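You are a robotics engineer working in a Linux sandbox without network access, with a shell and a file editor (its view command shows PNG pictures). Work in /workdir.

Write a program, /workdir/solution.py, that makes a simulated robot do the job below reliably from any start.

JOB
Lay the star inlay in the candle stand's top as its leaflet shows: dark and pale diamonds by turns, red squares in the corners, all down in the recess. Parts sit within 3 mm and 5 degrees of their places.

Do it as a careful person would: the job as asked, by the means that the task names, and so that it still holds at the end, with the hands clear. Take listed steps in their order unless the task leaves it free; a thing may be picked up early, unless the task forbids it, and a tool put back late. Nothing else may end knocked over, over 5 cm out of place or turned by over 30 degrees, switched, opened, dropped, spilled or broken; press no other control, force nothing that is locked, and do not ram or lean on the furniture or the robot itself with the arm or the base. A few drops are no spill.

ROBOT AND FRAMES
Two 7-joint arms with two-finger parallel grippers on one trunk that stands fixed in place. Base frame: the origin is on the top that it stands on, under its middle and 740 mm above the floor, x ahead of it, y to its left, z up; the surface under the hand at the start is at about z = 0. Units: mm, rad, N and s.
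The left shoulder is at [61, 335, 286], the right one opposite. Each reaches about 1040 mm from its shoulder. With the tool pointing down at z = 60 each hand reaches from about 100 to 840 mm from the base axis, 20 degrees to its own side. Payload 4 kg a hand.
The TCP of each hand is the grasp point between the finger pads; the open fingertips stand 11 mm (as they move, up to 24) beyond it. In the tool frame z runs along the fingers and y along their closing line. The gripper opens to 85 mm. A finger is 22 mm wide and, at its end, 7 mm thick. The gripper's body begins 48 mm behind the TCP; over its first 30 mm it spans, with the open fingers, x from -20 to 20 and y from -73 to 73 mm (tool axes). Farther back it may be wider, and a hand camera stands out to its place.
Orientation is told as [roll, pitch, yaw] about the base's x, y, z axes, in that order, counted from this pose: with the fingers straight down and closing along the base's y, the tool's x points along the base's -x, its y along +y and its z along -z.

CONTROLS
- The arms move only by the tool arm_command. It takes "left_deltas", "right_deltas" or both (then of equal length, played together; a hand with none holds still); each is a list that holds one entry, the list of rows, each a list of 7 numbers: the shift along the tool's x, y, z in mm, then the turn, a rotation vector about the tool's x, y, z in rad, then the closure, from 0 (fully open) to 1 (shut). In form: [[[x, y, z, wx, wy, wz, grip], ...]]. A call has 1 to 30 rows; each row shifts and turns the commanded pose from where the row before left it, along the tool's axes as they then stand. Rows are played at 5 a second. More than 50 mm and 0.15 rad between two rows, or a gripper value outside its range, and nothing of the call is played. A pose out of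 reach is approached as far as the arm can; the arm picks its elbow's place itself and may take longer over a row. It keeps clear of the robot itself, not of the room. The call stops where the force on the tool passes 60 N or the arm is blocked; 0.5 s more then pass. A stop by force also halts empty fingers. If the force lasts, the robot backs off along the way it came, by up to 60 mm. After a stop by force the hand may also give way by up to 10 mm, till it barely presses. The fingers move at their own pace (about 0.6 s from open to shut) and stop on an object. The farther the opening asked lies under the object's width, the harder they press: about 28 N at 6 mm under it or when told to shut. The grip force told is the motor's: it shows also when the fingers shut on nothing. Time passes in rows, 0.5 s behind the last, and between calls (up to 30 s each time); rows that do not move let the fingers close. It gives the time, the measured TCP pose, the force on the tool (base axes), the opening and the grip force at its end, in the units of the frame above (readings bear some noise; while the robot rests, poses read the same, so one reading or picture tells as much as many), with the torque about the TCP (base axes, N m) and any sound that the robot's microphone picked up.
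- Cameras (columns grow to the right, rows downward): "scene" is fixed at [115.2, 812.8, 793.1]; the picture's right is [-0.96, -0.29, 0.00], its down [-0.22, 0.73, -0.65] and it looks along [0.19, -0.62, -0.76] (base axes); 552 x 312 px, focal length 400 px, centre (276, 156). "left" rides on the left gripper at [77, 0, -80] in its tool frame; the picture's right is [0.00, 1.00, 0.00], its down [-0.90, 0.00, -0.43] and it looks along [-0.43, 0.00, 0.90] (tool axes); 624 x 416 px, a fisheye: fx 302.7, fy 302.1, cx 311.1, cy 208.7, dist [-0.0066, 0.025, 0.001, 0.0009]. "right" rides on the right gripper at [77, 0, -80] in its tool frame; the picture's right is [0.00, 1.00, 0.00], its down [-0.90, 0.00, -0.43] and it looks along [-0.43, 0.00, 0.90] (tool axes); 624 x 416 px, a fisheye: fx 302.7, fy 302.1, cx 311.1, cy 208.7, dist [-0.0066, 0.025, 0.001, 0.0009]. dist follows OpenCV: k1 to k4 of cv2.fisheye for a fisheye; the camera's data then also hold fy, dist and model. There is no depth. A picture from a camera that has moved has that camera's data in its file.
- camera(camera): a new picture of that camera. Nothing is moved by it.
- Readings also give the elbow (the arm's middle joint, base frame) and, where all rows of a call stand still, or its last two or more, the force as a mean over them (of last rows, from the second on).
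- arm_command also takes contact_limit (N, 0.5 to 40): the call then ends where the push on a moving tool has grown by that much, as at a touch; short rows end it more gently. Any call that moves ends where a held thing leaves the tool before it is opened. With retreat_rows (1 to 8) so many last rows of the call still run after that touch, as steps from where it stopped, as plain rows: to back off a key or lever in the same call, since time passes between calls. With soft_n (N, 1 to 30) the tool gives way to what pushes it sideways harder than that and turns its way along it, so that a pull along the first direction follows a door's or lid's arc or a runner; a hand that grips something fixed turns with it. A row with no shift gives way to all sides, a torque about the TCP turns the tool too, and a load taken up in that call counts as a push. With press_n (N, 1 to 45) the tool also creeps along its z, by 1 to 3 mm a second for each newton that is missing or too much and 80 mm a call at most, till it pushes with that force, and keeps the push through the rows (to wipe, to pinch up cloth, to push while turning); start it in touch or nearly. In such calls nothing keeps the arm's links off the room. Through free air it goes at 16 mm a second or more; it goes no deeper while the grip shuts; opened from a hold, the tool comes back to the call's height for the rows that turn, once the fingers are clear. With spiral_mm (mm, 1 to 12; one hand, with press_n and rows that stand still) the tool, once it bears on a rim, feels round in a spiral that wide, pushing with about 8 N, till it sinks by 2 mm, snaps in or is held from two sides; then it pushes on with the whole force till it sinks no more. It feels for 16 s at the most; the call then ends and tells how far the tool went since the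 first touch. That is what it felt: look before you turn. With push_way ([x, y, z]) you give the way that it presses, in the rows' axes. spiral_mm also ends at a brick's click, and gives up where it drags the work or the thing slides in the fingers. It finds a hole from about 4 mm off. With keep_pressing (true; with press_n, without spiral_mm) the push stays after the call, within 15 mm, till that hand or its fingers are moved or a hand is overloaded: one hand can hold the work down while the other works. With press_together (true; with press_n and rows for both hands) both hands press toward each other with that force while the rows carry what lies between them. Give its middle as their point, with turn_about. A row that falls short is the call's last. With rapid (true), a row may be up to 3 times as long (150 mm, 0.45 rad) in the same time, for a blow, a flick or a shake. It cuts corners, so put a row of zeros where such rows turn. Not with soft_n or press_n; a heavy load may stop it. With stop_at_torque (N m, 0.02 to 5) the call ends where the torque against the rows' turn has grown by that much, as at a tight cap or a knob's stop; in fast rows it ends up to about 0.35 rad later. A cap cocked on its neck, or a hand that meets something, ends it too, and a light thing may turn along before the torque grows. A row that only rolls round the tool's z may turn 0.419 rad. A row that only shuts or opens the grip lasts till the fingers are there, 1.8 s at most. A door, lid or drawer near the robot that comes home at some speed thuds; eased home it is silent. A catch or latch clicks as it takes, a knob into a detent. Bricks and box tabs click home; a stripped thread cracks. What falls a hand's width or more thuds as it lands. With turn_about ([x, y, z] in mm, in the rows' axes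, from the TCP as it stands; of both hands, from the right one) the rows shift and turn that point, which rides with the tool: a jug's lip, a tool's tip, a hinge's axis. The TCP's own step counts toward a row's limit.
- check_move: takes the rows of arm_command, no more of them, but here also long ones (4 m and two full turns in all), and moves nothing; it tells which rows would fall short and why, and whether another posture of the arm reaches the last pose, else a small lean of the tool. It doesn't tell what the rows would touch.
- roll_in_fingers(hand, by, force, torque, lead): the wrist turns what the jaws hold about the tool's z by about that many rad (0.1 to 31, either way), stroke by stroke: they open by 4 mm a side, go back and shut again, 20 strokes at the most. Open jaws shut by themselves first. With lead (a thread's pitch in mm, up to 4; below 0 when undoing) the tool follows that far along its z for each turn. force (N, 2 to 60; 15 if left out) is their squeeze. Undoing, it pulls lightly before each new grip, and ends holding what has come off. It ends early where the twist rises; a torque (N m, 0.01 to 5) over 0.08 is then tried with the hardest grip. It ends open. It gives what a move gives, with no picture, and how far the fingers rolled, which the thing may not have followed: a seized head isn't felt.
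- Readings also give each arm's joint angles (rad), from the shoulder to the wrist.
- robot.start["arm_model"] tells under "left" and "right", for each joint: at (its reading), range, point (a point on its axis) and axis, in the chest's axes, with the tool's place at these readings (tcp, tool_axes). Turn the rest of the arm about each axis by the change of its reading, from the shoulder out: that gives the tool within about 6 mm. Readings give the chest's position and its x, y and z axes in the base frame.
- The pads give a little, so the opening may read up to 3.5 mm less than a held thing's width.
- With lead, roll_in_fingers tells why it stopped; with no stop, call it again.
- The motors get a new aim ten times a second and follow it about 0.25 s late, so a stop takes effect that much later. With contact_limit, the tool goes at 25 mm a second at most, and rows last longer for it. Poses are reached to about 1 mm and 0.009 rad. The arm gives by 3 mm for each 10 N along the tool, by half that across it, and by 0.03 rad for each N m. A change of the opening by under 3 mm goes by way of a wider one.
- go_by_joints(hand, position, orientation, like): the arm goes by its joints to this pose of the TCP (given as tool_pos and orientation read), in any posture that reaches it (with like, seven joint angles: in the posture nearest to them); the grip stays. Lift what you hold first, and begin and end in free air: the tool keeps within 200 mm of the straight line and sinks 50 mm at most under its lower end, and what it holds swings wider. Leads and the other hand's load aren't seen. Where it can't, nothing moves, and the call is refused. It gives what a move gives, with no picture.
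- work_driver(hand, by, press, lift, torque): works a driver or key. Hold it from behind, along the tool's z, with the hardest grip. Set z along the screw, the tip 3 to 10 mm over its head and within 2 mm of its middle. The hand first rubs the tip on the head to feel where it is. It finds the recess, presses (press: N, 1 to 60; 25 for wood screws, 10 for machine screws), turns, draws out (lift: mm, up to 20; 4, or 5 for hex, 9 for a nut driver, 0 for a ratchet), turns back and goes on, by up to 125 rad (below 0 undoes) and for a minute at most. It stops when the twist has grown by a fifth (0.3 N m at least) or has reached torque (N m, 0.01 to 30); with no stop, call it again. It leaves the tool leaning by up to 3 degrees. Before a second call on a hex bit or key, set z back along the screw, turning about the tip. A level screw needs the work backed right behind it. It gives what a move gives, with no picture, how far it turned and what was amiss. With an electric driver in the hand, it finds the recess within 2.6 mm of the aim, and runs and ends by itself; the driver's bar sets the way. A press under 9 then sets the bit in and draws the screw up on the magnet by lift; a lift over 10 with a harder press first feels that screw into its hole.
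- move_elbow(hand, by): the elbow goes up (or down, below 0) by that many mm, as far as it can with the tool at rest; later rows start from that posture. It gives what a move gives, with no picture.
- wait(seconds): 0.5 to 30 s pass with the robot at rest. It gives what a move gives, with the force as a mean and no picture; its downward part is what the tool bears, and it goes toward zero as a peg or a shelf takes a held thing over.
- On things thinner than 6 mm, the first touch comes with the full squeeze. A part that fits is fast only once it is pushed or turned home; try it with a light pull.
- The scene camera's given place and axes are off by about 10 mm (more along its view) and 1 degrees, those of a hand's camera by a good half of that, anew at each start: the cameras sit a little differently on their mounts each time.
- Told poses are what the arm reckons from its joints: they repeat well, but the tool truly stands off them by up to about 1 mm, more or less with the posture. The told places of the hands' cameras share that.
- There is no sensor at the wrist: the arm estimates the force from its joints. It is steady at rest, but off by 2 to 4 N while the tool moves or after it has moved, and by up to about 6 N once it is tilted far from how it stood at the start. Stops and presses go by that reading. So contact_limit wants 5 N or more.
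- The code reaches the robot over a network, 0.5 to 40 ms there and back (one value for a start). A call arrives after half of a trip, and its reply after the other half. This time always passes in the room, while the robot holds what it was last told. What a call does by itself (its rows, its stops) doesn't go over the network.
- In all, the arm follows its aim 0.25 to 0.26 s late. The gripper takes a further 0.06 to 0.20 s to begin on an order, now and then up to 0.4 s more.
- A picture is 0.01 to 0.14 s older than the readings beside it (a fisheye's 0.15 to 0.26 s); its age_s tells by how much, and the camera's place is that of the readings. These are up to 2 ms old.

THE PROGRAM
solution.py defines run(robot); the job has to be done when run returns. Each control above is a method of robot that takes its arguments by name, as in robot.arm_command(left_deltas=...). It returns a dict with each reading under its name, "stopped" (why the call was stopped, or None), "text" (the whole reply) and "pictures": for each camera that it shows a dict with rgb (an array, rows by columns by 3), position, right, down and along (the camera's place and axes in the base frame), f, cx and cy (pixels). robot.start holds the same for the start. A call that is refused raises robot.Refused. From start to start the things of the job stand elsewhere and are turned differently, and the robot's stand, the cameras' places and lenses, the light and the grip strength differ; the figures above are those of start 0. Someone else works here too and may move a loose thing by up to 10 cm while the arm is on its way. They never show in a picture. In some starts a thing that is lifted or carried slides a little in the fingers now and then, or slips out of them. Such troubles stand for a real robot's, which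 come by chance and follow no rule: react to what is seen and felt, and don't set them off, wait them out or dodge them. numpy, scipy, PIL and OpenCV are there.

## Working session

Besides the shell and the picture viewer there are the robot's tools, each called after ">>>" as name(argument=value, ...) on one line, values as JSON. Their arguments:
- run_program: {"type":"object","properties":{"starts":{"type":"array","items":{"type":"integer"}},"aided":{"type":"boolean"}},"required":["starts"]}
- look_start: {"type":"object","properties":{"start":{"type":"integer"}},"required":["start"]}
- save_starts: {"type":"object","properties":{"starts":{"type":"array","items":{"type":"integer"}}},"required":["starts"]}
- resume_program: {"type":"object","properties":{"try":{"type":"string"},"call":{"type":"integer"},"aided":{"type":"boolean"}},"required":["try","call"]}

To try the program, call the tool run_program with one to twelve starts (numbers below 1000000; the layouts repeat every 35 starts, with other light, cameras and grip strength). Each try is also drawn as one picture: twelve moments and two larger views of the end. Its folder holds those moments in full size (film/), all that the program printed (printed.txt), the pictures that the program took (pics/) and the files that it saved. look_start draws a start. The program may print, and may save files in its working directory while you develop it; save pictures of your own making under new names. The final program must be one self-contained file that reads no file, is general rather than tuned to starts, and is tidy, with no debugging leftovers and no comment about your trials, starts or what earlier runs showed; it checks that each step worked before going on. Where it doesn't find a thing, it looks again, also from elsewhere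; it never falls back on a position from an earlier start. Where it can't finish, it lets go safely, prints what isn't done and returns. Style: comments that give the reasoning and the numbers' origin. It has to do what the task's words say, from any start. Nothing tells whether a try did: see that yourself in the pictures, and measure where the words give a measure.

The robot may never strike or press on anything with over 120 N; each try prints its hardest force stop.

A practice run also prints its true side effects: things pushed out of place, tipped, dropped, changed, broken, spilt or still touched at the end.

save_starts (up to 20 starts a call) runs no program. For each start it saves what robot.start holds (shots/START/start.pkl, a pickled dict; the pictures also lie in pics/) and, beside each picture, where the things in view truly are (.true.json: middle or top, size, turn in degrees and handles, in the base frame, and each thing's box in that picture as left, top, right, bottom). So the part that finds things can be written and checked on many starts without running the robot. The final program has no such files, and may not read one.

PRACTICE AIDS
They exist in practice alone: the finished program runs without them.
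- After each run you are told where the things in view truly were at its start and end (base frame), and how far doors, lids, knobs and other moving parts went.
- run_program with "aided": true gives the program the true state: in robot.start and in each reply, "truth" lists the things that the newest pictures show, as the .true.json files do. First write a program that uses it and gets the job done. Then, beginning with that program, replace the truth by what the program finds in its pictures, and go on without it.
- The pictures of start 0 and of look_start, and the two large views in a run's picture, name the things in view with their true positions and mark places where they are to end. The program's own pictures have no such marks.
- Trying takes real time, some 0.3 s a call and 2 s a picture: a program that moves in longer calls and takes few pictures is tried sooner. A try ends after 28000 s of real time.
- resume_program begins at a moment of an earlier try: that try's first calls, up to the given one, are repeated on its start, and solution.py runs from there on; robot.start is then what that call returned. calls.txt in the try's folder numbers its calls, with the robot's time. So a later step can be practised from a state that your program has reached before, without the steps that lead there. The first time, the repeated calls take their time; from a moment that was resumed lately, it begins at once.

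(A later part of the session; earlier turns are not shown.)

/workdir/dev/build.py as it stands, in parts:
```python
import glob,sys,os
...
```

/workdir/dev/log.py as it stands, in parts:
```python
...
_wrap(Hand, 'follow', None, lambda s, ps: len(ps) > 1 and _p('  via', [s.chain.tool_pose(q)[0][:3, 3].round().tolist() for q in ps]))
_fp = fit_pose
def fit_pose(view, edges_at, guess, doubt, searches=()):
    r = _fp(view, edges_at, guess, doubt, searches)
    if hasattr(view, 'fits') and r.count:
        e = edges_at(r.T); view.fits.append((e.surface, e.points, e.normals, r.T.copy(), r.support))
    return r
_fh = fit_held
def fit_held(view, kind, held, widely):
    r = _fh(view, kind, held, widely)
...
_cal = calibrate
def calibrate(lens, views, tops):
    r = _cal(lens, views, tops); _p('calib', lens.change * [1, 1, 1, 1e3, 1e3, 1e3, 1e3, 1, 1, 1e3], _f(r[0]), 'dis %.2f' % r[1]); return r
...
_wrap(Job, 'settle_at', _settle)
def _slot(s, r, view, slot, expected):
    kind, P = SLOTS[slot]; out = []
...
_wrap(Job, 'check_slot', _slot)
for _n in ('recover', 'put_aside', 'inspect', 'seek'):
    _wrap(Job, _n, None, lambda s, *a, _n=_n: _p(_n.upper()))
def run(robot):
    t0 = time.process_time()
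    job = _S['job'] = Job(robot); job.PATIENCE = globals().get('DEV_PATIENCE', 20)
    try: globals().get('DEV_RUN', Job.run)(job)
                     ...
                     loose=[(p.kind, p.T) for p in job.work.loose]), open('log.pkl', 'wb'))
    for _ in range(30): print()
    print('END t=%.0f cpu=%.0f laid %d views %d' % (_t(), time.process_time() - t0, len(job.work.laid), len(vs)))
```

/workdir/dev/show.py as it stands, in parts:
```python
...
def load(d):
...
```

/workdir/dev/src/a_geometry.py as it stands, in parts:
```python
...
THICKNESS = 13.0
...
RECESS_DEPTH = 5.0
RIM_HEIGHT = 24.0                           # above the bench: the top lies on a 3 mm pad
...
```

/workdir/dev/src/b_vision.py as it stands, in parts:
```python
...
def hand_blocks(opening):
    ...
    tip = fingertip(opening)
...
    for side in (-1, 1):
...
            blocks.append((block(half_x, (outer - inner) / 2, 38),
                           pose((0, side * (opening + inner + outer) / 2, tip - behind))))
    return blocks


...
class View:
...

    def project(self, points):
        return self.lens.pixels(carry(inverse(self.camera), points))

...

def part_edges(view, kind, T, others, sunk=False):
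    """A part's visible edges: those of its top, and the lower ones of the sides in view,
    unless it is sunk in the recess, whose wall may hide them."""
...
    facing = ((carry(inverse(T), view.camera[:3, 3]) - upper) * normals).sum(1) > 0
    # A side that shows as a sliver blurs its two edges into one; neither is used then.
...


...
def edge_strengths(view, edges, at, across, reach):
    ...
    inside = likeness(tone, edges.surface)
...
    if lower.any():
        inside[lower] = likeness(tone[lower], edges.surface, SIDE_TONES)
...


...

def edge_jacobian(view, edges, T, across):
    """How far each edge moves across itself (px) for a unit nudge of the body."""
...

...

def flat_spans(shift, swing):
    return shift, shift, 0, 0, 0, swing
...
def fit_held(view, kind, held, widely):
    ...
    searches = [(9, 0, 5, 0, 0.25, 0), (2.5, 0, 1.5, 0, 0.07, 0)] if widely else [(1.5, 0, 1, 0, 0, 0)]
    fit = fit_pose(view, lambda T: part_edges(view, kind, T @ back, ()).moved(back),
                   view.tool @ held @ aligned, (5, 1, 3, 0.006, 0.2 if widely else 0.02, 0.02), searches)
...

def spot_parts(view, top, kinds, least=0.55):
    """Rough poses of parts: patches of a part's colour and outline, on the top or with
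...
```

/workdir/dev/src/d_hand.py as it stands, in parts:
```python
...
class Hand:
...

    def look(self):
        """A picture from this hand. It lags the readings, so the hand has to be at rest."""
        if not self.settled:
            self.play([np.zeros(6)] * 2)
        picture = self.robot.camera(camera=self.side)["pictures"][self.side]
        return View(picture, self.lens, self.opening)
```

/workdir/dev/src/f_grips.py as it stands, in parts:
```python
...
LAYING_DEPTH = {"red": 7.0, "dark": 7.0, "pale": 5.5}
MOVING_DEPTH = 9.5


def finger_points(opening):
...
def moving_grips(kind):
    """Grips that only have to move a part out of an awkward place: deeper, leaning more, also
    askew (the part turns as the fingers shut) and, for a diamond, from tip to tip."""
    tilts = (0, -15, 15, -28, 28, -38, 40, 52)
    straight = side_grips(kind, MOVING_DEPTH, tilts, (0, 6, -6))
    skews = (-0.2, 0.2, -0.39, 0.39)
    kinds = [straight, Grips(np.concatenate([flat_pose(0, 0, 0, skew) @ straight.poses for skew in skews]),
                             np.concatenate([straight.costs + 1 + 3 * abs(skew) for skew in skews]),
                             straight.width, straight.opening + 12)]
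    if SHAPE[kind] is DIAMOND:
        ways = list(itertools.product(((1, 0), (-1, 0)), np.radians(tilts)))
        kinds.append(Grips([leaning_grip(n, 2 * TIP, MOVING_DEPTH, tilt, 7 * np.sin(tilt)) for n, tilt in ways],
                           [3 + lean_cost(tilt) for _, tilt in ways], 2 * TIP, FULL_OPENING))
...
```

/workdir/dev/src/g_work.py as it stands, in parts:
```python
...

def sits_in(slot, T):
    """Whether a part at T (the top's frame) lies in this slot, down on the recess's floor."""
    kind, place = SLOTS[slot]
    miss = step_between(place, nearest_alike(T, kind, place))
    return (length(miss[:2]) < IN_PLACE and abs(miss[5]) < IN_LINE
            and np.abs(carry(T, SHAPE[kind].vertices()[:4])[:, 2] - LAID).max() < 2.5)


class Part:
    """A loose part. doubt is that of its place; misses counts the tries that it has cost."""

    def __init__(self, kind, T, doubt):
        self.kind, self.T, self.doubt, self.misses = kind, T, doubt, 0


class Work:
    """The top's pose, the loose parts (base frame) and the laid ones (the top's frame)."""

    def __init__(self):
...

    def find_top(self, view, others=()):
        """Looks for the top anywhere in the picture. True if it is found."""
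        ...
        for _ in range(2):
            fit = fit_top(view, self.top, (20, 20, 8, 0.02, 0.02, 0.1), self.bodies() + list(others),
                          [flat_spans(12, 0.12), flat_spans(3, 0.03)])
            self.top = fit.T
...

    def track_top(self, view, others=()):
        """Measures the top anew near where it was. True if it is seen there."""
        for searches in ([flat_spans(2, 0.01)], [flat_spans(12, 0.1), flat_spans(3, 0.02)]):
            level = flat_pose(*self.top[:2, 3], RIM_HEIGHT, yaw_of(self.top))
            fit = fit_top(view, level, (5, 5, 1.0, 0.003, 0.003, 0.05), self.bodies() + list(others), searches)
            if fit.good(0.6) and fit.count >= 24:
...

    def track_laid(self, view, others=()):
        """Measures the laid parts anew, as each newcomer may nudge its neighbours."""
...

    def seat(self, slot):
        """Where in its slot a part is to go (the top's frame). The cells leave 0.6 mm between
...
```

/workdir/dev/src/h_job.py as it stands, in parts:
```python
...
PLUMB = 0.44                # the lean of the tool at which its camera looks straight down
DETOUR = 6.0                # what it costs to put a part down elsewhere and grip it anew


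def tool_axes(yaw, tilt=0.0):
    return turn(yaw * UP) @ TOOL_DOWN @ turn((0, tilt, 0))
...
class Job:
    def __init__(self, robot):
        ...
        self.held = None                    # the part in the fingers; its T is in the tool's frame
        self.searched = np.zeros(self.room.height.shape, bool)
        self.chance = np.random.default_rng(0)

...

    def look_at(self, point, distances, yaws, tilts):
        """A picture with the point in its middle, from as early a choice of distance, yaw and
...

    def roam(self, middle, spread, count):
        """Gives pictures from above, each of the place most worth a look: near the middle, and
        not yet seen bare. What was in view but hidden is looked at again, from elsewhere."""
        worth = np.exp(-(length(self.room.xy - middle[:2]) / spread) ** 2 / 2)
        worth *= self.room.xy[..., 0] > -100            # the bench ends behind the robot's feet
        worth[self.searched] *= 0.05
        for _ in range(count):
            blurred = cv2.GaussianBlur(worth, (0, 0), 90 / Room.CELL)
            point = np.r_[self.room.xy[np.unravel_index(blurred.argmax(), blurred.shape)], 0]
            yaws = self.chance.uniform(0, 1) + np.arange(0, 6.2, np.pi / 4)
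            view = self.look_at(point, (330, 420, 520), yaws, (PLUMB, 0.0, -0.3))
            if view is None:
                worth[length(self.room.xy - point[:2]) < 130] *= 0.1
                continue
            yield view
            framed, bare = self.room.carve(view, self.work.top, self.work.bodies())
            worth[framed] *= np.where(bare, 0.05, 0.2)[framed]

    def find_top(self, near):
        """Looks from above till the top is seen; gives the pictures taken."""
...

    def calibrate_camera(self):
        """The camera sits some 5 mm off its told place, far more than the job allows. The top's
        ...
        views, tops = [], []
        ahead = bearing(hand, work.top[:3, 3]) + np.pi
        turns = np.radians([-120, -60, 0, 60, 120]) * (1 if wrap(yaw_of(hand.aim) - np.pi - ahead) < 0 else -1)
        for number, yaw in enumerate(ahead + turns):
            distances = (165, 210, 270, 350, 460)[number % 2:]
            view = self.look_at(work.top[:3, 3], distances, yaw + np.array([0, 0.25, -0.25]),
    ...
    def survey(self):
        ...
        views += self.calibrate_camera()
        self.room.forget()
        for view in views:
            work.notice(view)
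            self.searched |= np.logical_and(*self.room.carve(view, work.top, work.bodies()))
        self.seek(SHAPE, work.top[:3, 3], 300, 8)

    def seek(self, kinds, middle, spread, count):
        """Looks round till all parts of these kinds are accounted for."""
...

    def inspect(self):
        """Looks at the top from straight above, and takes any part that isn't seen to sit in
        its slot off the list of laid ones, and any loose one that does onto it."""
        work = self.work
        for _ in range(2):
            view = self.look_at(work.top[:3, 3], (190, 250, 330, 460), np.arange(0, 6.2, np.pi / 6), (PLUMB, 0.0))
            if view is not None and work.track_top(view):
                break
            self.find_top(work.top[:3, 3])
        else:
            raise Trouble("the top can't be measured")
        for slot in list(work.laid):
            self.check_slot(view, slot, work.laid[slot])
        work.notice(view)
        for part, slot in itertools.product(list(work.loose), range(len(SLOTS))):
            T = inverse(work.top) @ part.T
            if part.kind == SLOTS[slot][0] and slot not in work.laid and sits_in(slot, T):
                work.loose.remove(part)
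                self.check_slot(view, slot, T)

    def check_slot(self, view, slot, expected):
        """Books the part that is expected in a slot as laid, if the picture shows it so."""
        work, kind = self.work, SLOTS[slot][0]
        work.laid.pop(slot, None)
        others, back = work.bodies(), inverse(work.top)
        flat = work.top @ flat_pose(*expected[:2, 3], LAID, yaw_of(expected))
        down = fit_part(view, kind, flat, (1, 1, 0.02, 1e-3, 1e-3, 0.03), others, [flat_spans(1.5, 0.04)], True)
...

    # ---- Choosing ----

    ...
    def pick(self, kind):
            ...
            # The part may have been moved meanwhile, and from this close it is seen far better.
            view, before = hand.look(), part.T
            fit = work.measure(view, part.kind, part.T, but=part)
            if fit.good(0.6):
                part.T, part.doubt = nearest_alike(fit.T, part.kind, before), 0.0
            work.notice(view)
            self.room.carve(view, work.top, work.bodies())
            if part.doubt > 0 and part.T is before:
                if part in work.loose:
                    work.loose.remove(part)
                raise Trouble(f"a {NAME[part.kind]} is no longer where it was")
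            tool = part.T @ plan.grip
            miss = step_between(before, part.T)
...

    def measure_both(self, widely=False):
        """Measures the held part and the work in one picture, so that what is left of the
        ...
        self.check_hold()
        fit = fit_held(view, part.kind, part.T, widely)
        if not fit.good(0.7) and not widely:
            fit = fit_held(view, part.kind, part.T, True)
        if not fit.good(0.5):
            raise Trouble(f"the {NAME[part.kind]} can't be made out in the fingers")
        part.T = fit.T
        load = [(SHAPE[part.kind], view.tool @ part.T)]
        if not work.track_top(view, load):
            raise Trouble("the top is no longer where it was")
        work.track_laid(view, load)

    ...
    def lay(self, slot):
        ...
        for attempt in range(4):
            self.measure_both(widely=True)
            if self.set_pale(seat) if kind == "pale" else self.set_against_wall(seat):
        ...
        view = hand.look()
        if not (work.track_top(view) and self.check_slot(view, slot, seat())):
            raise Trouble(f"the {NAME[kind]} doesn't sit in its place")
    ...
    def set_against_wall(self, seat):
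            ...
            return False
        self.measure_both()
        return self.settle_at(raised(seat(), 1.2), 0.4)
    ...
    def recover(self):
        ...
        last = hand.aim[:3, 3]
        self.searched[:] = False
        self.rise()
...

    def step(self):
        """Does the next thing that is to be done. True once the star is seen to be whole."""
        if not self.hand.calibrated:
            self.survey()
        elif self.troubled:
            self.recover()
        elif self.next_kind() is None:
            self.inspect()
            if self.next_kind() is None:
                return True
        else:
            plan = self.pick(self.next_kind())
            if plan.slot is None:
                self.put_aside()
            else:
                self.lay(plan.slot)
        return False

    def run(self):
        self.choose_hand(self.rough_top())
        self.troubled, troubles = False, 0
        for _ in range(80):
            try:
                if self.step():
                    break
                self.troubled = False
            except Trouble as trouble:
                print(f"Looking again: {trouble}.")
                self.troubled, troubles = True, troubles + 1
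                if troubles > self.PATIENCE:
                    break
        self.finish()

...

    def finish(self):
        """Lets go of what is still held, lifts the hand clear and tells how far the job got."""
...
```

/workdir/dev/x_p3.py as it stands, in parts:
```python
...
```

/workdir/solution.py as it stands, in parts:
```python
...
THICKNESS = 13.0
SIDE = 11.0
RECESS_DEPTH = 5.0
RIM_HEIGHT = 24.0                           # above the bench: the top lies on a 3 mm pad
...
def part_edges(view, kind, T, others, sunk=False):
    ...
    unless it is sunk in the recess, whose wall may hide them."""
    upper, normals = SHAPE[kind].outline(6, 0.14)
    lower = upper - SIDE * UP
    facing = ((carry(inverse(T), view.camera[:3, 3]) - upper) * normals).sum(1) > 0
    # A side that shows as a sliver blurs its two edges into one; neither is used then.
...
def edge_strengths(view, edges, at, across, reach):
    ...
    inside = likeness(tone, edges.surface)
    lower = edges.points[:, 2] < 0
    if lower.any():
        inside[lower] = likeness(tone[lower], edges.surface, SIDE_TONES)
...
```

```bash
cd /workdir && python3 - <<'E'
import re
def sub(f,a,b,c=1):
    s=open(f).read(); assert s.count(a)>=1,(f,a); 
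    if c==1: assert s.count(a)==1,(f,a,s.count(a))
    open(f,'w').write(s.replace(a,b))
A='dev/src/a_geometry.py';B='dev/src/b_vision.py'
sub(A,"SIDE = 11.0\n","BEVEL = 0.8                                 # on the parts' upper and lower edges\n")
sub(B,"""    upper, normals = SHAPE[kind].outline(6, 0.14)
    lower = upper - SIDE * UP
""","""    upper, normals = SHAPE[kind].outline(6, 0.14, z=-BEVEL)
    lower = upper - (THICKNESS - 2 * BEVEL) * UP
""")
sub(B,"lower = edges.points[:, 2] < 0\n","lower = edges.points[:, 2] < -THICKNESS / 2\n")
sub(B,"""    blocks = [(block(20, 75, 40), pose((0, 0, -47)))]
    for side in (-1, 1):
        for half_x, inner, outer, behind in ((11, 0, 7, 0), (7, 6, 15, 8), (15, 3, 26, 28),
                                             (20, 2, 42, 41), (20, 2, 66, 50)):
            blocks.append((block(half_x, (outer - inner) / 2, 38),
                           pose((0, side * (opening + inner + outer) / 2, tip - behind))))
""","""    blocks = [(block(20, 75, 40), pose((0, 0, -62)))]
    for side in (-1, 1):
        for half_x, inner, outer, behind in ((11, 0, 7, 0), (7, 6, 15, 9), (13, 2, 22, 34),
                                             (20, 2, 34, 43), (20, 2, 48, 55)):
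            blocks.append((block(half_x, (outer - inner) / 2, 38),
                           pose((0, side * (opening + inner + outer) / 2, tip - behind))))
""")
E
python3 dev/show.py runs/010_start2 5 14 15 17 -s 1.2 -n 2 -h -p
```

```text
(no output)
```

View /workdir/view/a.png

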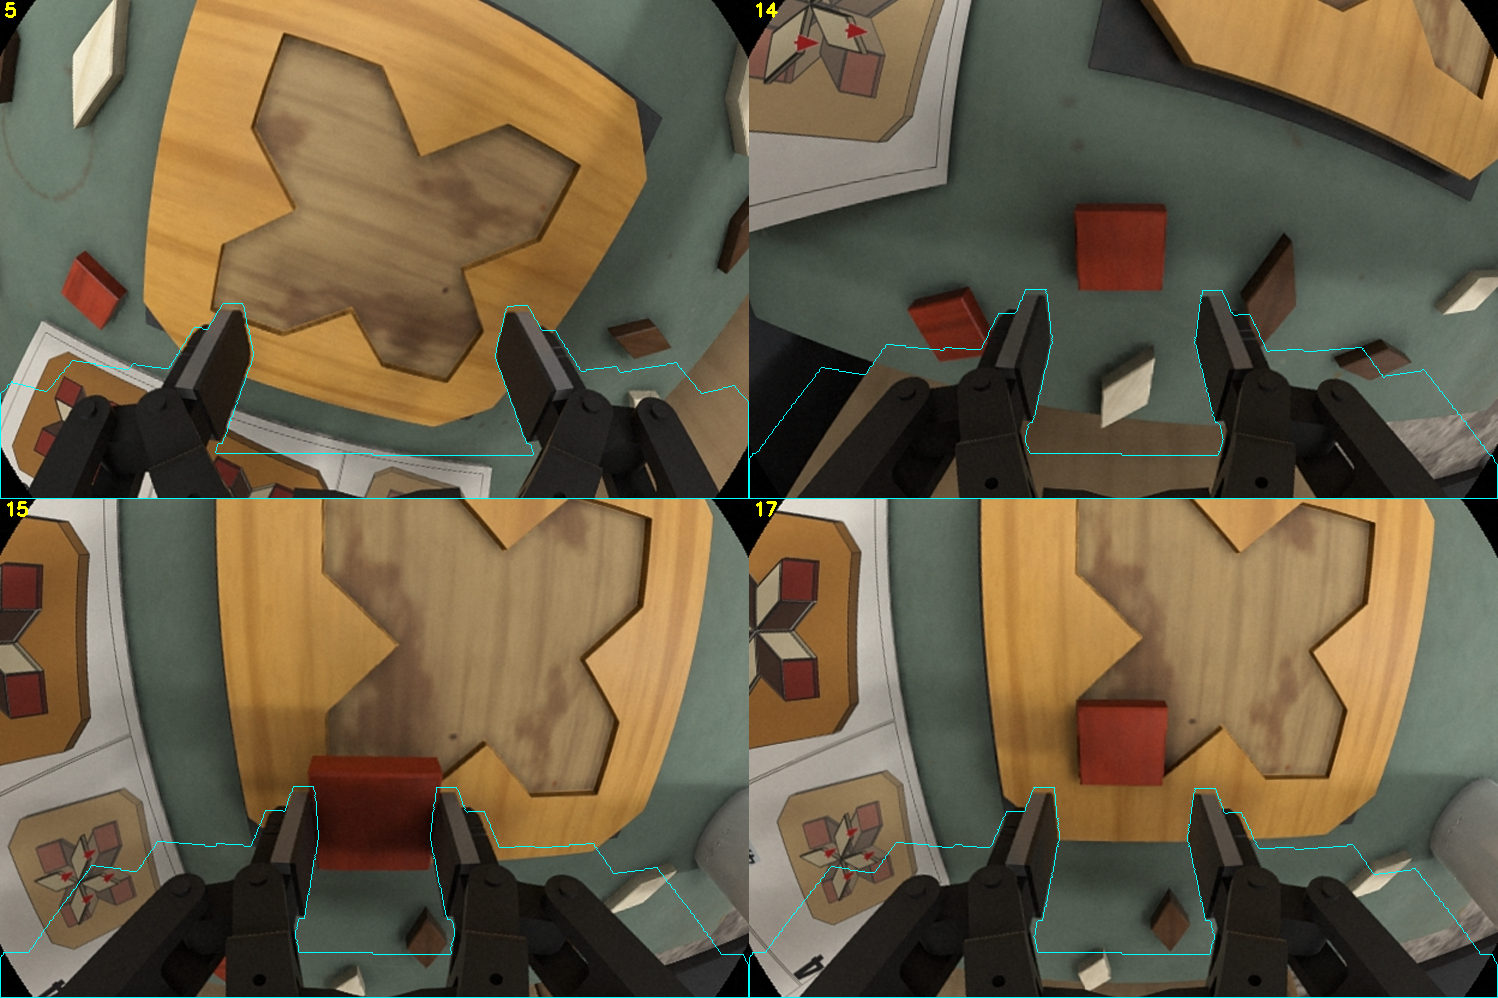

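```bash
cd /workdir && cat > dev/ed.py <<'E'
A,B,C,D,R,F,G,H=['dev/src/'+n+'.py' for n in 'a_geometry b_vision c_arm d_hand e_room f_grips g_work h_job'.split()]
def sub(f,a,b,c=1):
    s=open(f).read(); assert s.count(a)>=1,(f,a)
    if c==1: assert s.count(a)==1,(f,a,s.count(a))
    open(f,'w').write(s.replace(a,b))
def between(f,a,b,new):
    s=open(f).read(); assert s.count(a)==1,(f,a,s.count(a)); i=s.index(a); j=s.index(b,i+len(a)) if b else len(s)
    open(f,'w').write(s[:i]+new+s[j:])
E
cat > /tmp/p.py <<'E'
exec(open('dev/ed.py').read())
sub(B,'''    def project(self, points):
        return self.lens.pixels''','''    def shift(self, by):
        """Corrects the pose that the picture was taken from."""
        self.tool = by @ self.tool
        self.hand = [(shape, by @ T) for shape, T in self.hand]

    def project(self, points):
        return self.lens.pixels''')
between(B,'def edge_jacobian(','def flat_spans','''def edge_jacobian(view, edges, T):
    """How far each edge moves across itself (px) for a unit nudge of the body."""
    at, across = edge_pixels(view, edges, T)
    sizes = np.array([0.1, 0.1, 0.1, 1e-3, 1e-3, 1e-3])
    moved = [view.project(carry(nudged(T, step), edges.points)) for step in np.diag(sizes)]
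    return ((np.array(moved) - at) * across).sum(-1).T / sizes


def search_pose(sights, T, spans):
    """The best of a grid of nudges within the spans, so that the fit starts on the right edges.
    Sights are pairs of a picture and the body's edges in it."""
    jacobians = [edge_jacobian(*sight, T) for sight in sights]
    spans = np.array(spans, float)
    counts = np.minimum(np.ceil(np.abs(np.vstack(jacobians)).max(0) * spans / 1.2), 12).astype(int)
    steps = np.stack(np.meshgrid(*[np.linspace(-s, s, 2 * n + 1) for s, n in zip(spans, counts)]),
                     -1).reshape(-1, 6)
    scores = []
    for sight, J in zip(sights, jacobians):
        moves = J @ steps.T
        offsets, slope, inside = edge_strengths(*sight, *edge_pixels(*sight, T), np.abs(moves).max() + 1)
        strength = ndimage.gaussian_filter1d(inside * slope ** 2 / (slope ** 2 + 15 ** 2), 1.5, axis=1)
        scores.append(np.take_along_axis(strength, np.int32(np.round((moves - offsets[0]) / PROFILE_STEP)), 1))
    score = np.vstack(scores).mean(0) - 0.01 * ((steps / np.maximum(spans, 1e-9)) ** 2).sum(1)
    return nudged(T, steps[score.argmax()])


''')
between(B,'def fit_pose(','def fit_held','''def fit_pose(views, edges_at, guess, doubt, searches=()):
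    """Fits a body to its edges in the pictures. doubt holds the guess's six standard
    deviations; searches holds the six spans of each coarse search that comes first."""
    def sights_at(T):
        sights = [(view, edges_at(view, T)) for view in views]
        return [(view, edges) for view, edges in sights if len(edges.points) >= 4]

    T, prior = guess, np.diag(1 / np.array(doubt) ** 2)
    for spans in searches:
        sights = sights_at(T)
        if sights:
            T = search_pose(sights, T, spans)
    for reach in (4.0, 3.0, 2.0, 1.5):
        sights = sights_at(T)
        if not sights:
            return Fit(guess)
        found, across, clear = map(np.concatenate, zip(*[find_edges(*sight, T, reach) for sight in sights]))
        J = np.vstack([edge_jacobian(*sight, T) for sight in sights])
        for _ in range(4):
            at = np.vstack([view.project(carry(T, edges.points)) for view, edges in sights])
            miss = ((found - at) * across).sum(1)
            weight = clear / (1 + (miss / (0.4 * reach)) ** 2) / EDGE_NOISE ** 2
            normal = J.T @ (J * weight[:, None]) + prior
            T = nudged(T, np.linalg.solve(
                normal, J.T @ (weight * miss) - prior @ step_between(guess, T)))
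    agree = (clear > 0) & (np.abs(miss) < 1.0)
    return Fit(T, np.sqrt(np.diag(np.linalg.inv(normal))), agree.mean(), agree.sum())


def fit_part(views, kind, guess, doubt, others=(), searches=(), sunk=False):
    return fit_pose(views, lambda view, T: part_edges(view, kind, T, others, sunk), guess, doubt, searches)


def fit_top(view, guess, doubt, others=(), searches=()):
    return fit_pose([view], lambda view, T: top_edges(view, T, others), guess, doubt, searches)


def face_likeness(views, kind, T, others=()):
    """The share of a part's face that shows its colour; None if the face is hidden."""
    points = carry(T, np.vstack([share * SHAPE[kind].outline(3, 0.17)[0] for share in (0.3, 0.65)]))
    likes = np.concatenate([likeness(view.sample(view.tone, view.project(points)), kind)[view.sees(points, others)]
                            for view in views])
    return (likes > 0.3).mean() if len(likes) >= 8 else None


''')
sub(B,'''fit = fit_pose(view, lambda T: part_edges(view, kind, T @ back, ()).moved(back),''','''fit = fit_pose([view], lambda view, T: part_edges(view, kind, T @ back, ()).moved(back),''')
between(B,'def spot_parts(',None,'''def spot_parts(view, top, least=0.55):
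    """Rough poses of parts: patches of a part's colour and outline, on the top or with
    bench round them. The plan is drawn at half a part's height over whatever it lies on."""
    def on_top(xy):
        return TOP.outside((xy - top[:2, 3]) @ top[:2, :2]) < 0

    eye = view.camera[:3, 3]
    # Beyond 55 degrees from straight down the sides blur the outline too much.
    plan = Overhead(view, eye, min(1.45 * eye[2], 520), 2.0,
                    lambda xy: THICKNESS / 2 + RIM_HEIGHT * on_top(xy))
    ground = np.minimum(1, plan.map_of("bench") + plan.map_of("pad") + on_top(plan.points[..., :2]))
    radius = length(plan.stencil(52, 0))
    grounded = plan.mean(ground, (radius > 36) & (radius < 50)) > 0.45
    spots = []
    for kind, shape in SHAPE.items():
        colour, yaws, scores = plan.map_of(kind), np.arange(0, shape.period, np.pi / 24), []
        for yaw in yaws:
            out = shape.outside(plan.stencil(52, yaw))
            scores.append(plan.mean(colour, out < -1) - plan.mean(colour, (out > 3) & (out < 9)))
        score = np.max(scores, 0) * grounded
        peaks = (score > least) & (score == ndimage.maximum_filter(score, 13))
        for i, j in zip(*np.nonzero(peaks)):
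            yaw = yaws[np.argmax([s[i, j] for s in scores])]
            spots.append((kind, flat_pose(*(plan.points[i, j] + THICKNESS / 2 * UP), yaw)))
    return spots
''')

# ---- work
between(G,'def sits_in(','class Part','''def sits_in(slot, T):
    """Whether a part at T (the top's frame) lies in this slot, down on the recess's floor.
    One that is caught on the rim has a corner 5 higher; half of that tells them apart."""
    kind, place = SLOTS[slot]
    miss = step_between(place, nearest_alike(T, kind, place))
    return (length(miss[:2]) < IN_PLACE and abs(miss[5]) < IN_LINE
            and carry(T, SHAPE[kind].vertices()[:4])[:, 2].max() < LAID + RECESS_DEPTH / 2)


def levelled(T, z):
    return flat_pose(*T[:2, 3], z, yaw_of(T))


def apart(A, B):
    return length((A - B)[:2, 3])


''')
sub(G,"level = flat_pose(*self.top[:2, 3], RIM_HEIGHT, yaw_of(self.top))\n            fit = fit_top(view, level, (5, 5, 1.0, 0.003, 0.003, 0.05), self.bodies() + list(others), searches)",
 "fit = fit_top(view, levelled(self.top, RIM_HEIGHT), (5, 5, 1.0, 0.003, 0.003, 0.05), self.bodies(), searches)")
sub(G,"def track_top(self, view, others=()):","def track_top(self, view):")
sub(G,"def find_top(self, view, others=()):","def find_top(self, view):")
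sub(G,"self.bodies() + list(others),\n                          [flat_spans(12, 0.12)","self.bodies(),\n                          [flat_spans(12, 0.12)")
between(G,'    def track_laid(','    def seat(','''    def track_laid(self, view):
        """Measures the laid parts anew, as each newcomer may nudge its neighbours."""
        for slot, T in self.laid.items():
            fit = fit_part([view], SLOTS[slot][0], self.top @ T, (0.4, 0.4, 0.02, 1e-3, 1e-3, 0.012),
                           self.bodies(but=slot), sunk=True)
            if fit.good(0.6):
                self.laid[slot] = inverse(self.top) @ fit.T

    def check_slot(self, views, slot, expected):
        """Books a slot as filled or as open, by what the pictures show there. One picture can't
        tell a part's height, but one that isn't down seems to lie off its expected place."""
        kind, back = SLOTS[slot][0], inverse(self.top)
        others, flat = self.bodies(but=slot), self.top @ levelled(expected, LAID)
        colour = face_likeness(views, kind, flat, others)
        if colour is None:
            return slot in self.laid
        self.laid.pop(slot, None)
        if colour < 0.7:
            return False
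        down = fit_part(views, kind, flat, (1, 1, 0.02, 1e-3, 1e-3, 0.03), others, [flat_spans(1.5, 0.04)], True)
        if len(views) > 1:
            is_down = sits_in(slot, back @ fit_part(views, kind, down.T, (3, 3, 3, 0.1, 0.1, 0.03), others, (), True).T)
        else:
            is_down = apart(down.T, flat) < 1.6
        if is_down and down.good(0.45) and sits_in(slot, back @ down.T):
            self.laid[slot] = back @ down.T
        return slot in self.laid

    def measure(self, view, part, reach=5.0):
        """Fits a loose part in one picture, at about the height and lean that it is known to have."""
        sunk = self.on_top(part.T)
        others = self.bodies(but=part) + [(TOP, raised(self.top, -RECESS_DEPTH))] * (not sunk)
        return fit_part([view], part.kind, part.T, (8, 8, 0.1 if sunk else 1.0, 0.004, 0.004, 0.2), others,
                        [flat_spans(reach, 0.15), flat_spans(2, 0.04)], sunk)

    def notice(self, view):
        """Brings the list of parts that lie flat on the bench up to date with a picture."""
        for part in list(self.loose):
            # A part is gone from where its own colour would have to show, but the bench does.
            face = carry(part.T, 0.35 * SHAPE[part.kind].vertices()[:4])
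            if apart(part.T, view.camera) < view.camera[2, 3] and view.sees(face).all():
                tone = view.sample(view.tone, view.project(face))
                if (likeness(tone, "bench") + likeness(tone, "pad")).min() > 0.5:
                    self.loose.remove(part)
        for kind, guess in spot_parts(view, self.top):
            if self.on_top(guess):
                continue
            known = next((part for part in self.loose if part.kind == kind and apart(part.T, guess) < 24), None)
            part = Part(kind, levelled(guess, THICKNESS))
            self.loose = [each for each in self.loose if each is not known]
            fit = self.measure(view, part)
            if fit.good(0.65, 3.0):
                part.T, part.doubt = fit.T, fit.spread[:2].max()
                if known is None:
                    known = part
                elif part.doubt < known.doubt or apart(part.T, known.T) > 8:
                    known.T, known.doubt = nearest_alike(part.T, kind, known.T), part.doubt
            if known is not None:
                self.loose.append(known)

    def fit_fallen(self, views, kind, guess, eye):
        """Fits a part that was spotted from the eye and may have fallen in any way: into the
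        recess, on the rim, on laid parts, aslant on any of these or against the top's side."""
        levels = RIM_HEIGHT + np.array([LAID, THICKNESS, LAID + THICKNESS, -4])
        searches = [flat_spans(6, 0.15), (0, 0, 4, 0.4, 0.25, 0), flat_spans(2, 0.05), (0, 0, 2, 0.15, 0.1, 0)]
        fits = []
        for z in levels:
            T = levelled(guess, z)
            T[:3, 3] = eye + (guess[:3, 3] - eye) * (eye[2] - z) / (eye[2] - guess[2, 3])
            fits.append(fit_part(views, kind, T, (8, 8, 6, 0.4, 0.4, 0.2), (), searches, sunk=True))
        fit = max(fits, key=lambda fit: fit.count * fit.support)
        for z in levels[:3]:
            if np.abs(carry(fit.T, SHAPE[kind].vertices()[:4])[:, 2] - z).max() < 1.8:
                return fit_part(views, kind, levelled(fit.T, z), (2, 2, 0.02, 1e-3, 1e-3, 0.05), sunk=True)
        return fit

    def review(self, views):
        """Tells from pictures taken from several sides which slots are filled, and where parts
        lie loose on the top or against it."""
        before = [part for part in self.loose if self.on_top(part.T) or tilt_of(part.T) > 0.05]
        self.loose = [part for part in self.loose if part not in before]
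        for view in views:
            self.notice(view)
        doubtful = [slot for slot in range(len(SLOTS))
                    if not self.check_slot(views, slot, self.laid.get(slot, SLOTS[slot][1]))]
        tried = []
        for view in views:
            for kind, guess in spot_parts(view, self.top, 0.4):
                known = [part.T for part in self.loose if part.kind == kind]
                known += [self.top @ T for slot, T in self.laid.items() if SLOTS[slot][0] == kind]
                if (not self.on_top(guess, 45) or kind not in self.missing()
                        or any(apart(T, guess) < 12 for T in known)):
                    continue
                fit = self.fit_fallen(views, kind, guess, view.camera[:3, 3])
                if fit.good(0.5, 2.0) and not any(length((T - fit.T)[:3, 3]) < 8 for T in known):
                    misses = [part.misses for part in before if part.kind == kind]
                    self.loose.append(Part(kind, fit.T, 0.0, max(misses, default=0)))
        # A laid part may have been taken for missing because a loose one hides it.
        for slot in doubtful:
            self.check_slot(views, slot, SLOTS[slot][1])

''')
sub(G,"        tried = []\n","")
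sub(G,'''    def __init__(self, kind, T, doubt):
        self.kind, self.T, self.doubt, self.misses = kind, T, doubt, 0''','''    def __init__(self, kind, T, doubt=np.inf, misses=0):
        self.kind, self.T, self.doubt, self.misses = kind, T, doubt, misses''')

# ---- grips
between(F,'    tilts = (0, -15, 15, -28, 28, -38, 40, 52)','    if SHAPE[kind] is DIAMOND','''    tilts = (0, -15, 15, -28, 28, -38, 40, 52)
    straight = side_grips(kind, MOVING_DEPTH, tilts, (0, 6, -6))
    skews = (-0.2, 0.2, -0.39, 0.39)
    askew = Grips(np.concatenate([flat_pose(0, 0, 0, skew) @ straight.poses for skew in skews]),
                  np.concatenate([straight.costs + 1 + 3 * abs(skew) for skew in skews]),
                  straight.width, straight.opening + 12)
    shallow = side_grips(kind, SHALLOW_DEPTH, (0, -10, 10, -20, 20, 30), (0, 4, -4, 8, -8, 12, -12, 17, -17))
    kinds = [straight, askew, Grips(shallow.poses, shallow.costs + 1, shallow.width, shallow.width + RELEASE_PLAY)]
''')
sub(F,"MOVING_DEPTH = 9.5\n","MOVING_DEPTH = 9.5\nSHALLOW_DEPTH = 5.0\n")
sub(F,'''deeper, leaning more, also
    askew (the part turns as the fingers shut) and, for a diamond, from tip to tip."""''','''deeper and leaning more,
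    askew (the part turns as the fingers shut), shallow and narrow for one that lies among
    others in the recess and, for a diamond, from tip to tip."""''')

# ---- job
sub(H,'''        self.searched = np.zeros(self.room.height.shape, bool)
''','''        self.gripped = 0.0                  # the opening at which the fingers met it
        self.unsearched = np.ones(self.room.height.shape)
''')
between(H,'    def look_at(','    def roam(','''    def look(self):
        """A picture from the working hand, in which its load counts as a part of the hand."""
        view = self.hand.look()
        if self.held is not None:
            view.hand.append((SHAPE[self.held.kind], view.tool @ self.held.T))
        return view

    def look_at(self, point, distances, yaws, tilts):
        """A picture of a point, from as early a choice of distance, yaw and tilt as is handy;
        None if there is no safe pose for it. The point falls a little above the picture's
        middle, since the fingers fill its lower part."""
        mount, targets, costs = self.hand.lens.mount, [], []
        for (i, distance), yaw, (k, tilt) in itertools.product(enumerate(distances), yaws, enumerate(tilts)):
            axes = tool_axes(yaw, tilt)
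            targets.append(pose(point - axes @ carry(mount, distance * np.array([0, -0.1, 1])), axes))
            costs.append(0.7 * i + 0.5 * k)
        if self.reach_any(self.hand, np.array(targets), np.array(costs), limit=2.5):
            return self.look()
        return None

    def take_in(self, view):
        """Enters a picture in the floor plan. What was in its frame but didn't show as bare
        may hide a part, so it stays worth a look from elsewhere."""
        framed, bare = self.room.carve(view, self.work.top, self.work.bodies())
        self.unsearched[framed] *= np.where(bare, 0.05, 0.2)[framed]

''')
between(H,'    def roam(','    def find_top(','''    def roam(self, middle, spread, count):
        """Gives pictures from above, each of the place near the middle that is least searched."""
        near = np.exp(-(length(self.room.xy - middle[:2]) / spread) ** 2 / 2)
        near *= self.room.xy[..., 0] > -100             # the bench ends behind the robot's feet
        for _ in range(count):
            worth = cv2.GaussianBlur(near * self.unsearched, (0, 0), 90 / Room.CELL)
            point = np.r_[self.room.xy[np.unravel_index(worth.argmax(), worth.shape)], 0]
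            yaws = self.chance.uniform(0, 1) + np.arange(0, 6.2, np.pi / 4)
            view = self.look_at(point, (330, 420, 520), yaws, (PLUMB, 0.0, -0.3))
            if view is None:
                self.unsearched[length(self.room.xy - point[:2]) < 130] *= 0.1
                continue
            yield view
            self.take_in(view)

''')
sub(H,'''        self.room.forget()
        for view in views:
            work.notice(view)
            self.searched |= np.logical_and(*self.room.carve(view, work.top, work.bodies()))
''','''        self.room.forget()
        self.unsearched[:] = 1
        work.review(views[-3:])
        for view in views:
            work.notice(view)
            self.take_in(view)
''')
sub(H,'''                    self.room.carve(view, self.work.top, self.work.bodies())
                    break''','''                    self.take_in(view)
                    break''')
between(H,'    def inspect(','    # ---- Choosing','''    def inspect(self):
        """Looks at the top from three sides, which also tells how high each part lies."""
        hand, work = self.hand, self.work
        if self.held is None:
            hand.open_to(FULL_OPENING)
        views, tops = [], []
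        for yaw in self.round_top((-100, 0, 100)):
            view = self.look_at(work.top[:3, 3], (200, 250, 330, 460), yaw + np.array([0, 0.25, -0.25]),
                                (-0.1, 0.1, PLUMB))
            if view is None:
                continue
            if not work.track_top(view):
                self.find_top(work.top[:3, 3])
                raise Trouble("the top is no longer where it was")
            views.append(view)
            tops.append(work.top)
        if len(views) < 2:
            raise Trouble("there is too little room to look at the top")
        # The top itself is the best measure of where each picture was taken from.
        for view, top in zip(views, tops):
            view.shift(work.top @ inverse(top))
        work.review(views)
        for view in views:
            self.take_in(view)

''')
sub(H,'''        ahead = bearing(hand, work.top[:3, 3]) + np.pi
        turns = np.radians([-120, -60, 0, 60, 120]) * (1 if wrap(yaw_of(hand.aim) - np.pi - ahead) < 0 else -1)
        for number, yaw in enumerate(ahead + turns):
''','''        for number, yaw in enumerate(self.round_top((-120, -60, 0, 60, 120))):
''')
sub(H,'''    def calibrate_camera(self):''','''    def round_top(self, degrees):
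        """Yaws for the hand over the top, about the middle of the wrist's range, from the nearer end on."""
        middle = bearing(self.hand, self.work.top[:3, 3]) + np.pi
        return middle + np.radians(degrees) * (1 if wrap(yaw_of(self.hand.aim) - np.pi - middle) < 0 else -1)

    def calibrate_camera(self):''')
between(H,'            view, before = hand.look(), part.T','            tool = part.T @ plan.grip','''            view, before = hand.look(), part.T
            fit = work.measure(view, part)
            if not fit.good(0.6):
                work.loose.remove(part)
                work.notice(view)
                raise Trouble(f"a {NAME[part.kind]} is no longer where it was")
            part.T, part.doubt = nearest_alike(fit.T, part.kind, before), 0.0
            work.notice(view)
            self.take_in(view)
''')
sub(H,'''        load = [(SHAPE[part.kind], view.tool @ part.T)]
        if not work.track_top(view, load):
            raise Trouble("the top is no longer where it was")
        work.track_laid(view, load)''','''        view.hand.append((SHAPE[part.kind], view.tool @ part.T))
        if not work.track_top(view):
            raise Trouble("the top is no longer where it was")
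        work.track_laid(view)''')
sub(H,"self.check_slot(view, slot, seat())","work.check_slot([view], slot, seat())")
sub(H,"self.searched[:] = False","self.unsearched[:] = 1")
between(H,'    def step(self):','    def finish(','''    def step(self):
        """Does the next thing that is to be done. True once the star is seen to be whole."""
        if self.next_kind() is None:
            self.inspect()
            return self.next_kind() is None
        plan = self.pick(self.next_kind())
        if plan.slot is None:
            self.put_aside()
        else:
            self.lay(plan.slot)
        return False

    def run(self):
        self.choose_hand(self.rough_top())
        troubled, troubles = False, 0
        for _ in range(MOST_STEPS):
            try:
                if not self.hand.calibrated:
                    self.survey()
                elif troubled:
                    self.recover()
                elif self.step():
                    break
                troubled = False
            except Trouble as trouble:
                print(f"Looking again: {trouble}.")
                troubled, troubles = True, troubles + 1
                if troubles > MOST_TROUBLES:
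                    break
        self.finish()

''')
sub(H,"grip it anew\n","grip it anew\nMOST_STEPS = 90             # twelve parts need thirteen steps if all goes well\nMOST_TROUBLES = 25\n")
L='dev/log.py'
between(L,'_fp = fit_pose','_fh = fit_held','''_fp = fit_pose
def fit_pose(views, edges_at, guess, doubt, searches=()):
    r = _fp(views, edges_at, guess, doubt, searches); _S.setdefault('fits', []).append(r)
    for view in views:
        if hasattr(view, 'fits') and r.count:
            e = edges_at(view, r.T); view.fits.append((e.surface, e.points, e.normals, r.T.copy(), r.support))
    return r
''')
between(L,'def _slot(',"for _n in ('recover'",'''def _slot(s, r, views, slot, expected):
    kind, P = SLOTS[slot]; out = []
    for f in _S['fits']:
        m = step_between(P, nearest_alike(inverse(s.top) @ f.T, kind, P)); out.append('%s %s s%.2f n%d' % (m[:3], np.degrees(m[3:]).round(1), f.support, f.count))
    e = step_between(P, nearest_alike(expected, kind, P))
    if out or r: _p('  SLOT', slot, r, 'exp', e[:2], '%.1f' % np.degrees(e[5]), 'col', face_likeness(views, kind, s.top @ expected, s.bodies(but=slot)), '|', ' | '.join(out))
_wrap(Work, 'check_slot', _slot, lambda *a: _S.update(fits=[]))
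_wrap(Work, 'fit_fallen', lambda s, r, views, kind, guess, eye: _p('  fallen', kind, _f(guess), '->', _f(r.T), 's%.2f n%d' % (r.support, r.count)))
''')
sub(L,"job = _S['job'] = Job(robot); job.PATIENCE = globals().get('DEV_PATIENCE', 20)","job = _S['job'] = Job(robot)")
sub(L,"range(30): print()","range(56): print()")
open('dev/x_p3.py','w').write('MOST_TROUBLES = 4\n')
E
python3 /tmp/p.py && cat > dev/t11.py <<'E'
from show import *
L,view=load('runs/010_start2')
w=Work();w.top=L['top']
vs=[view(i) for i in (17,18,21)];tops=[]
for v in vs: print(w.track_top(v));tops.append(w.top)
for v,t in zip(vs,tops): v.shift(w.top@inverse(t))
t=time.time();w.review(vs);print(time.time()-t,[(s,step_between(SLOTS[s][1],T)) for s,T in w.laid.items()],[(p.kind,p.T[:3,3]) for p in w.loose])
f=w.fit_fallen(vs,'red',flat_pose(392,245,37,0.05),vs[0].camera[:3,3]);print(f.T[:3,3],f.support,f.count)
f=fit_part(vs,'red',w.top@w.laid[0],(3,3,3,.1,.1,.03),(),(),True);print(step_between(SLOTS[0][1],inverse(w.top)@f.T),f.support,f.spread)
for i in (10,11,15,16):
    v=view(i);H=inverse(v.tool)@v.logged[0][3];H=pose(H[:3,3],H[:3,:3])
    f=fit_held(v,'red',pose((0,0,15),TOOL_DOWN),True);print(i,f.T[:3,3],f.support,f.count,f.spread)
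E
PYTHONPATH=dev:$PYTHONPATH python3 dev/t11.py; python3 dev/build.py log.py x_p3.py
```

```text
True
True
True
5.404346227645874 [(0, array([ 0.61,  0.48, -0.  ,  0.  , -0.  ,  0.  ]))] [('dark', array([348.3, 412.4,  12.8])), ('red', array([422.1 , -20.43,  12.89])), ('dark', array([232.73, 449.76,  13.01])), ('dark', array([304.97, -75.79,  13.05])), ('pale', array([304.23,  18.44,  13.01])), ('pale', array([163.33, 378.19,  12.96]))]
[390.53 245.75  30.4 ] 0.9032258064516129 56
[ 1.04  0.59 -1.32  0.02 -0.02  0.01] 0.9193548387096774 [0.22 0.19 0.54 0.03 0.02 0.01]
10 [-0.66 -0.39 14.25] 0.8571428571428571 18 [0.79 0.35 1.14 0.01 0.02 0.01]
11 [-0.82 -0.04 14.54] 0.7 14 [1.51 0.65 2.13 0.01 0.03 0.01]
15 [-0.53 -0.27 15.16] 0.9047619047619048 19 [0.84 0.41 1.29 0.01 0.02 0.01]
16 [-0.27 -0.33 14.77] 1.0 21 [0.57 0.27 0.84 0.01 0.01 0.01]
1947 lines
```

```bash
cd /workdir && cat > /tmp/p.py <<'E'
exec(open('dev/ed.py').read())
sub(B,"def part_edges(view, kind, T, others, sunk=False):","def part_edges(view, kind, T, others, sunk=False, count=6):")
sub(B,"SHAPE[kind].outline(6, 0.14, z=-BEVEL)","SHAPE[kind].outline(count, 0.85 / count, z=-BEVEL)")
between(B,'def fit_held(','def calibrate(','''def fit_held(view, kind, held):
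    """Where a part sits in the fingers (tool frame), near where it was. The pads fix it across
    them; it can only slide along them, sink, and pivot about the closing line, so the fit works
    in those axes. A picture hardly tells sinking from sliding, so the part is taken to hang as
    deep and as level as before, unless it has plainly slipped."""
    closing = held[1, :2]
    back = flat_pose(0, 0, 0, np.pi / 2 - np.arctan2(closing[1], closing[0]))
    guess = view.tool @ held @ inverse(back)

    def edges_at(view, T):
        return part_edges(view, kind, T @ back, (), count=12).moved(back)

    fit = fit_pose([view], edges_at, guess, (3, 1, 0.2, 0.004, 0.006, 0.03), [(2.5, 0, 0, 0, 0, 0.03)])
    free = fit_pose([view], edges_at, guess, (5, 1, 3, 0.006, 0.2, 0.03),
                    [(9, 0, 5, 0, 0.3, 0), (2.5, 0, 1.5, 0, 0.07, 0)])
    slip = step_between(fit.T, free.T)
    if free.count > 1.25 * fit.count or (free.count >= fit.count and abs(slip[2]) + 30 * abs(slip[4]) > 1.8):
        fit = free
    fit.T = inverse(view.tool) @ fit.T @ back
    return fit


''')
sub(H,'''        fit = fit_held(view, part.kind, part.T, widely)
        if not fit.good(0.7) and not widely:
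            fit = fit_held(view, part.kind, part.T, True)
        if not fit.good(0.5):''','''        fit = fit_held(view, part.kind, part.T)
        if not fit.good(0.45, 2.0):''')
sub(H,"def measure_both(self, widely=False):","def measure_both(self):")
sub(H,"self.measure_both(widely=True)","self.measure_both()")
L='dev/log.py'
between(L,'def fit_held(','_cal = ','''def fit_held(view, kind, held):
    _S['fits'] = []
    r = _fh(view, kind, held); a, b = _S['fits']; A = a.T if a is not r else view.tool @ a.T; B = b.T if b is not r else view.tool @ b.T
    d = r.T @ inverse(held); e = inverse(view.tool)
    _p('  held moved', (r.T - held)[:3, 3], 'rot', (1e3 * Rotation.from_matrix(d[:3, :3]).as_rotvec()).round(), 'FREE' if b is r else '', 'sup %.2f n%d / %.2f n%d' % (a.support, a.count, b.support, b.count), 'free-tight', (e @ B - e @ A)[:3, 3], 'at', r.T[:3, 3]); return r
''')
E
python3 /tmp/p.py && cat > dev/t11.py <<'E'
from show import *
L,view=load('runs/010_start2')
for i in (10,11,15,16):
  for z in (13,15,18):
    v=view(i)
    f=fit_held(v,'red',pose((0,0,z),TOOL_DOWN));print(i,z,f.T[:3,3],f.support,f.count,f.spread)
E
PYTHONPATH=dev:$PYTHONPATH python3 dev/t11.py; python3 dev/build.py log.py x_p3.py
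```

```text
10 13 [ 0.25 -0.49 13.1 ] 0.8292682926829268 34 [0.21 0.22 0.19 0.   0.01 0.01]
10 15 [-1.15 -0.21 14.93] 0.813953488372093 35 [0.2  0.19 0.19 0.   0.01 0.01]
10 18 [-0.78 -0.25 14.44] 0.7857142857142857 33 [0.5  0.2  0.72 0.01 0.01 0.01]
11 13 [ 0.22 -0.43 13.09] 0.6585365853658537 27 [0.18 0.28 0.19 0.   0.   0.01]
11 15 [-1.07 -0.18 14.93] 0.6666666666666666 28 [0.18 0.24 0.19 0.   0.   0.01]
11 18 [-0.78 -0.23 14.51] 0.6904761904761905 29 [0.72 0.25 1.01 0.01 0.02 0.01]
15 13 [-0.3  -0.22 14.77] 0.9024390243902439 37 [0.52 0.28 0.79 0.01 0.01 0.01]
15 15 [-0.45 -0.18 14.96] 0.9024390243902439 37 [0.17 0.24 0.19 0.   0.   0.01]
15 18 [-0.66 -0.15 15.33] 0.9285714285714286 39 [0.57 0.29 0.88 0.01 0.01 0.01]
16 13 [ 0.84 -0.49 13.14] 0.8809523809523809 37 [0.16 0.25 0.19 0.   0.   0.01]
16 15 [-0.38 -0.29 14.93] 1.0 42 [0.15 0.19 0.19 0.   0.   0.01]
16 18 [-0.32 -0.3  14.84] 1.0 42 [0.44 0.2  0.64 0.01 0.01 0.01]
1955 lines
```

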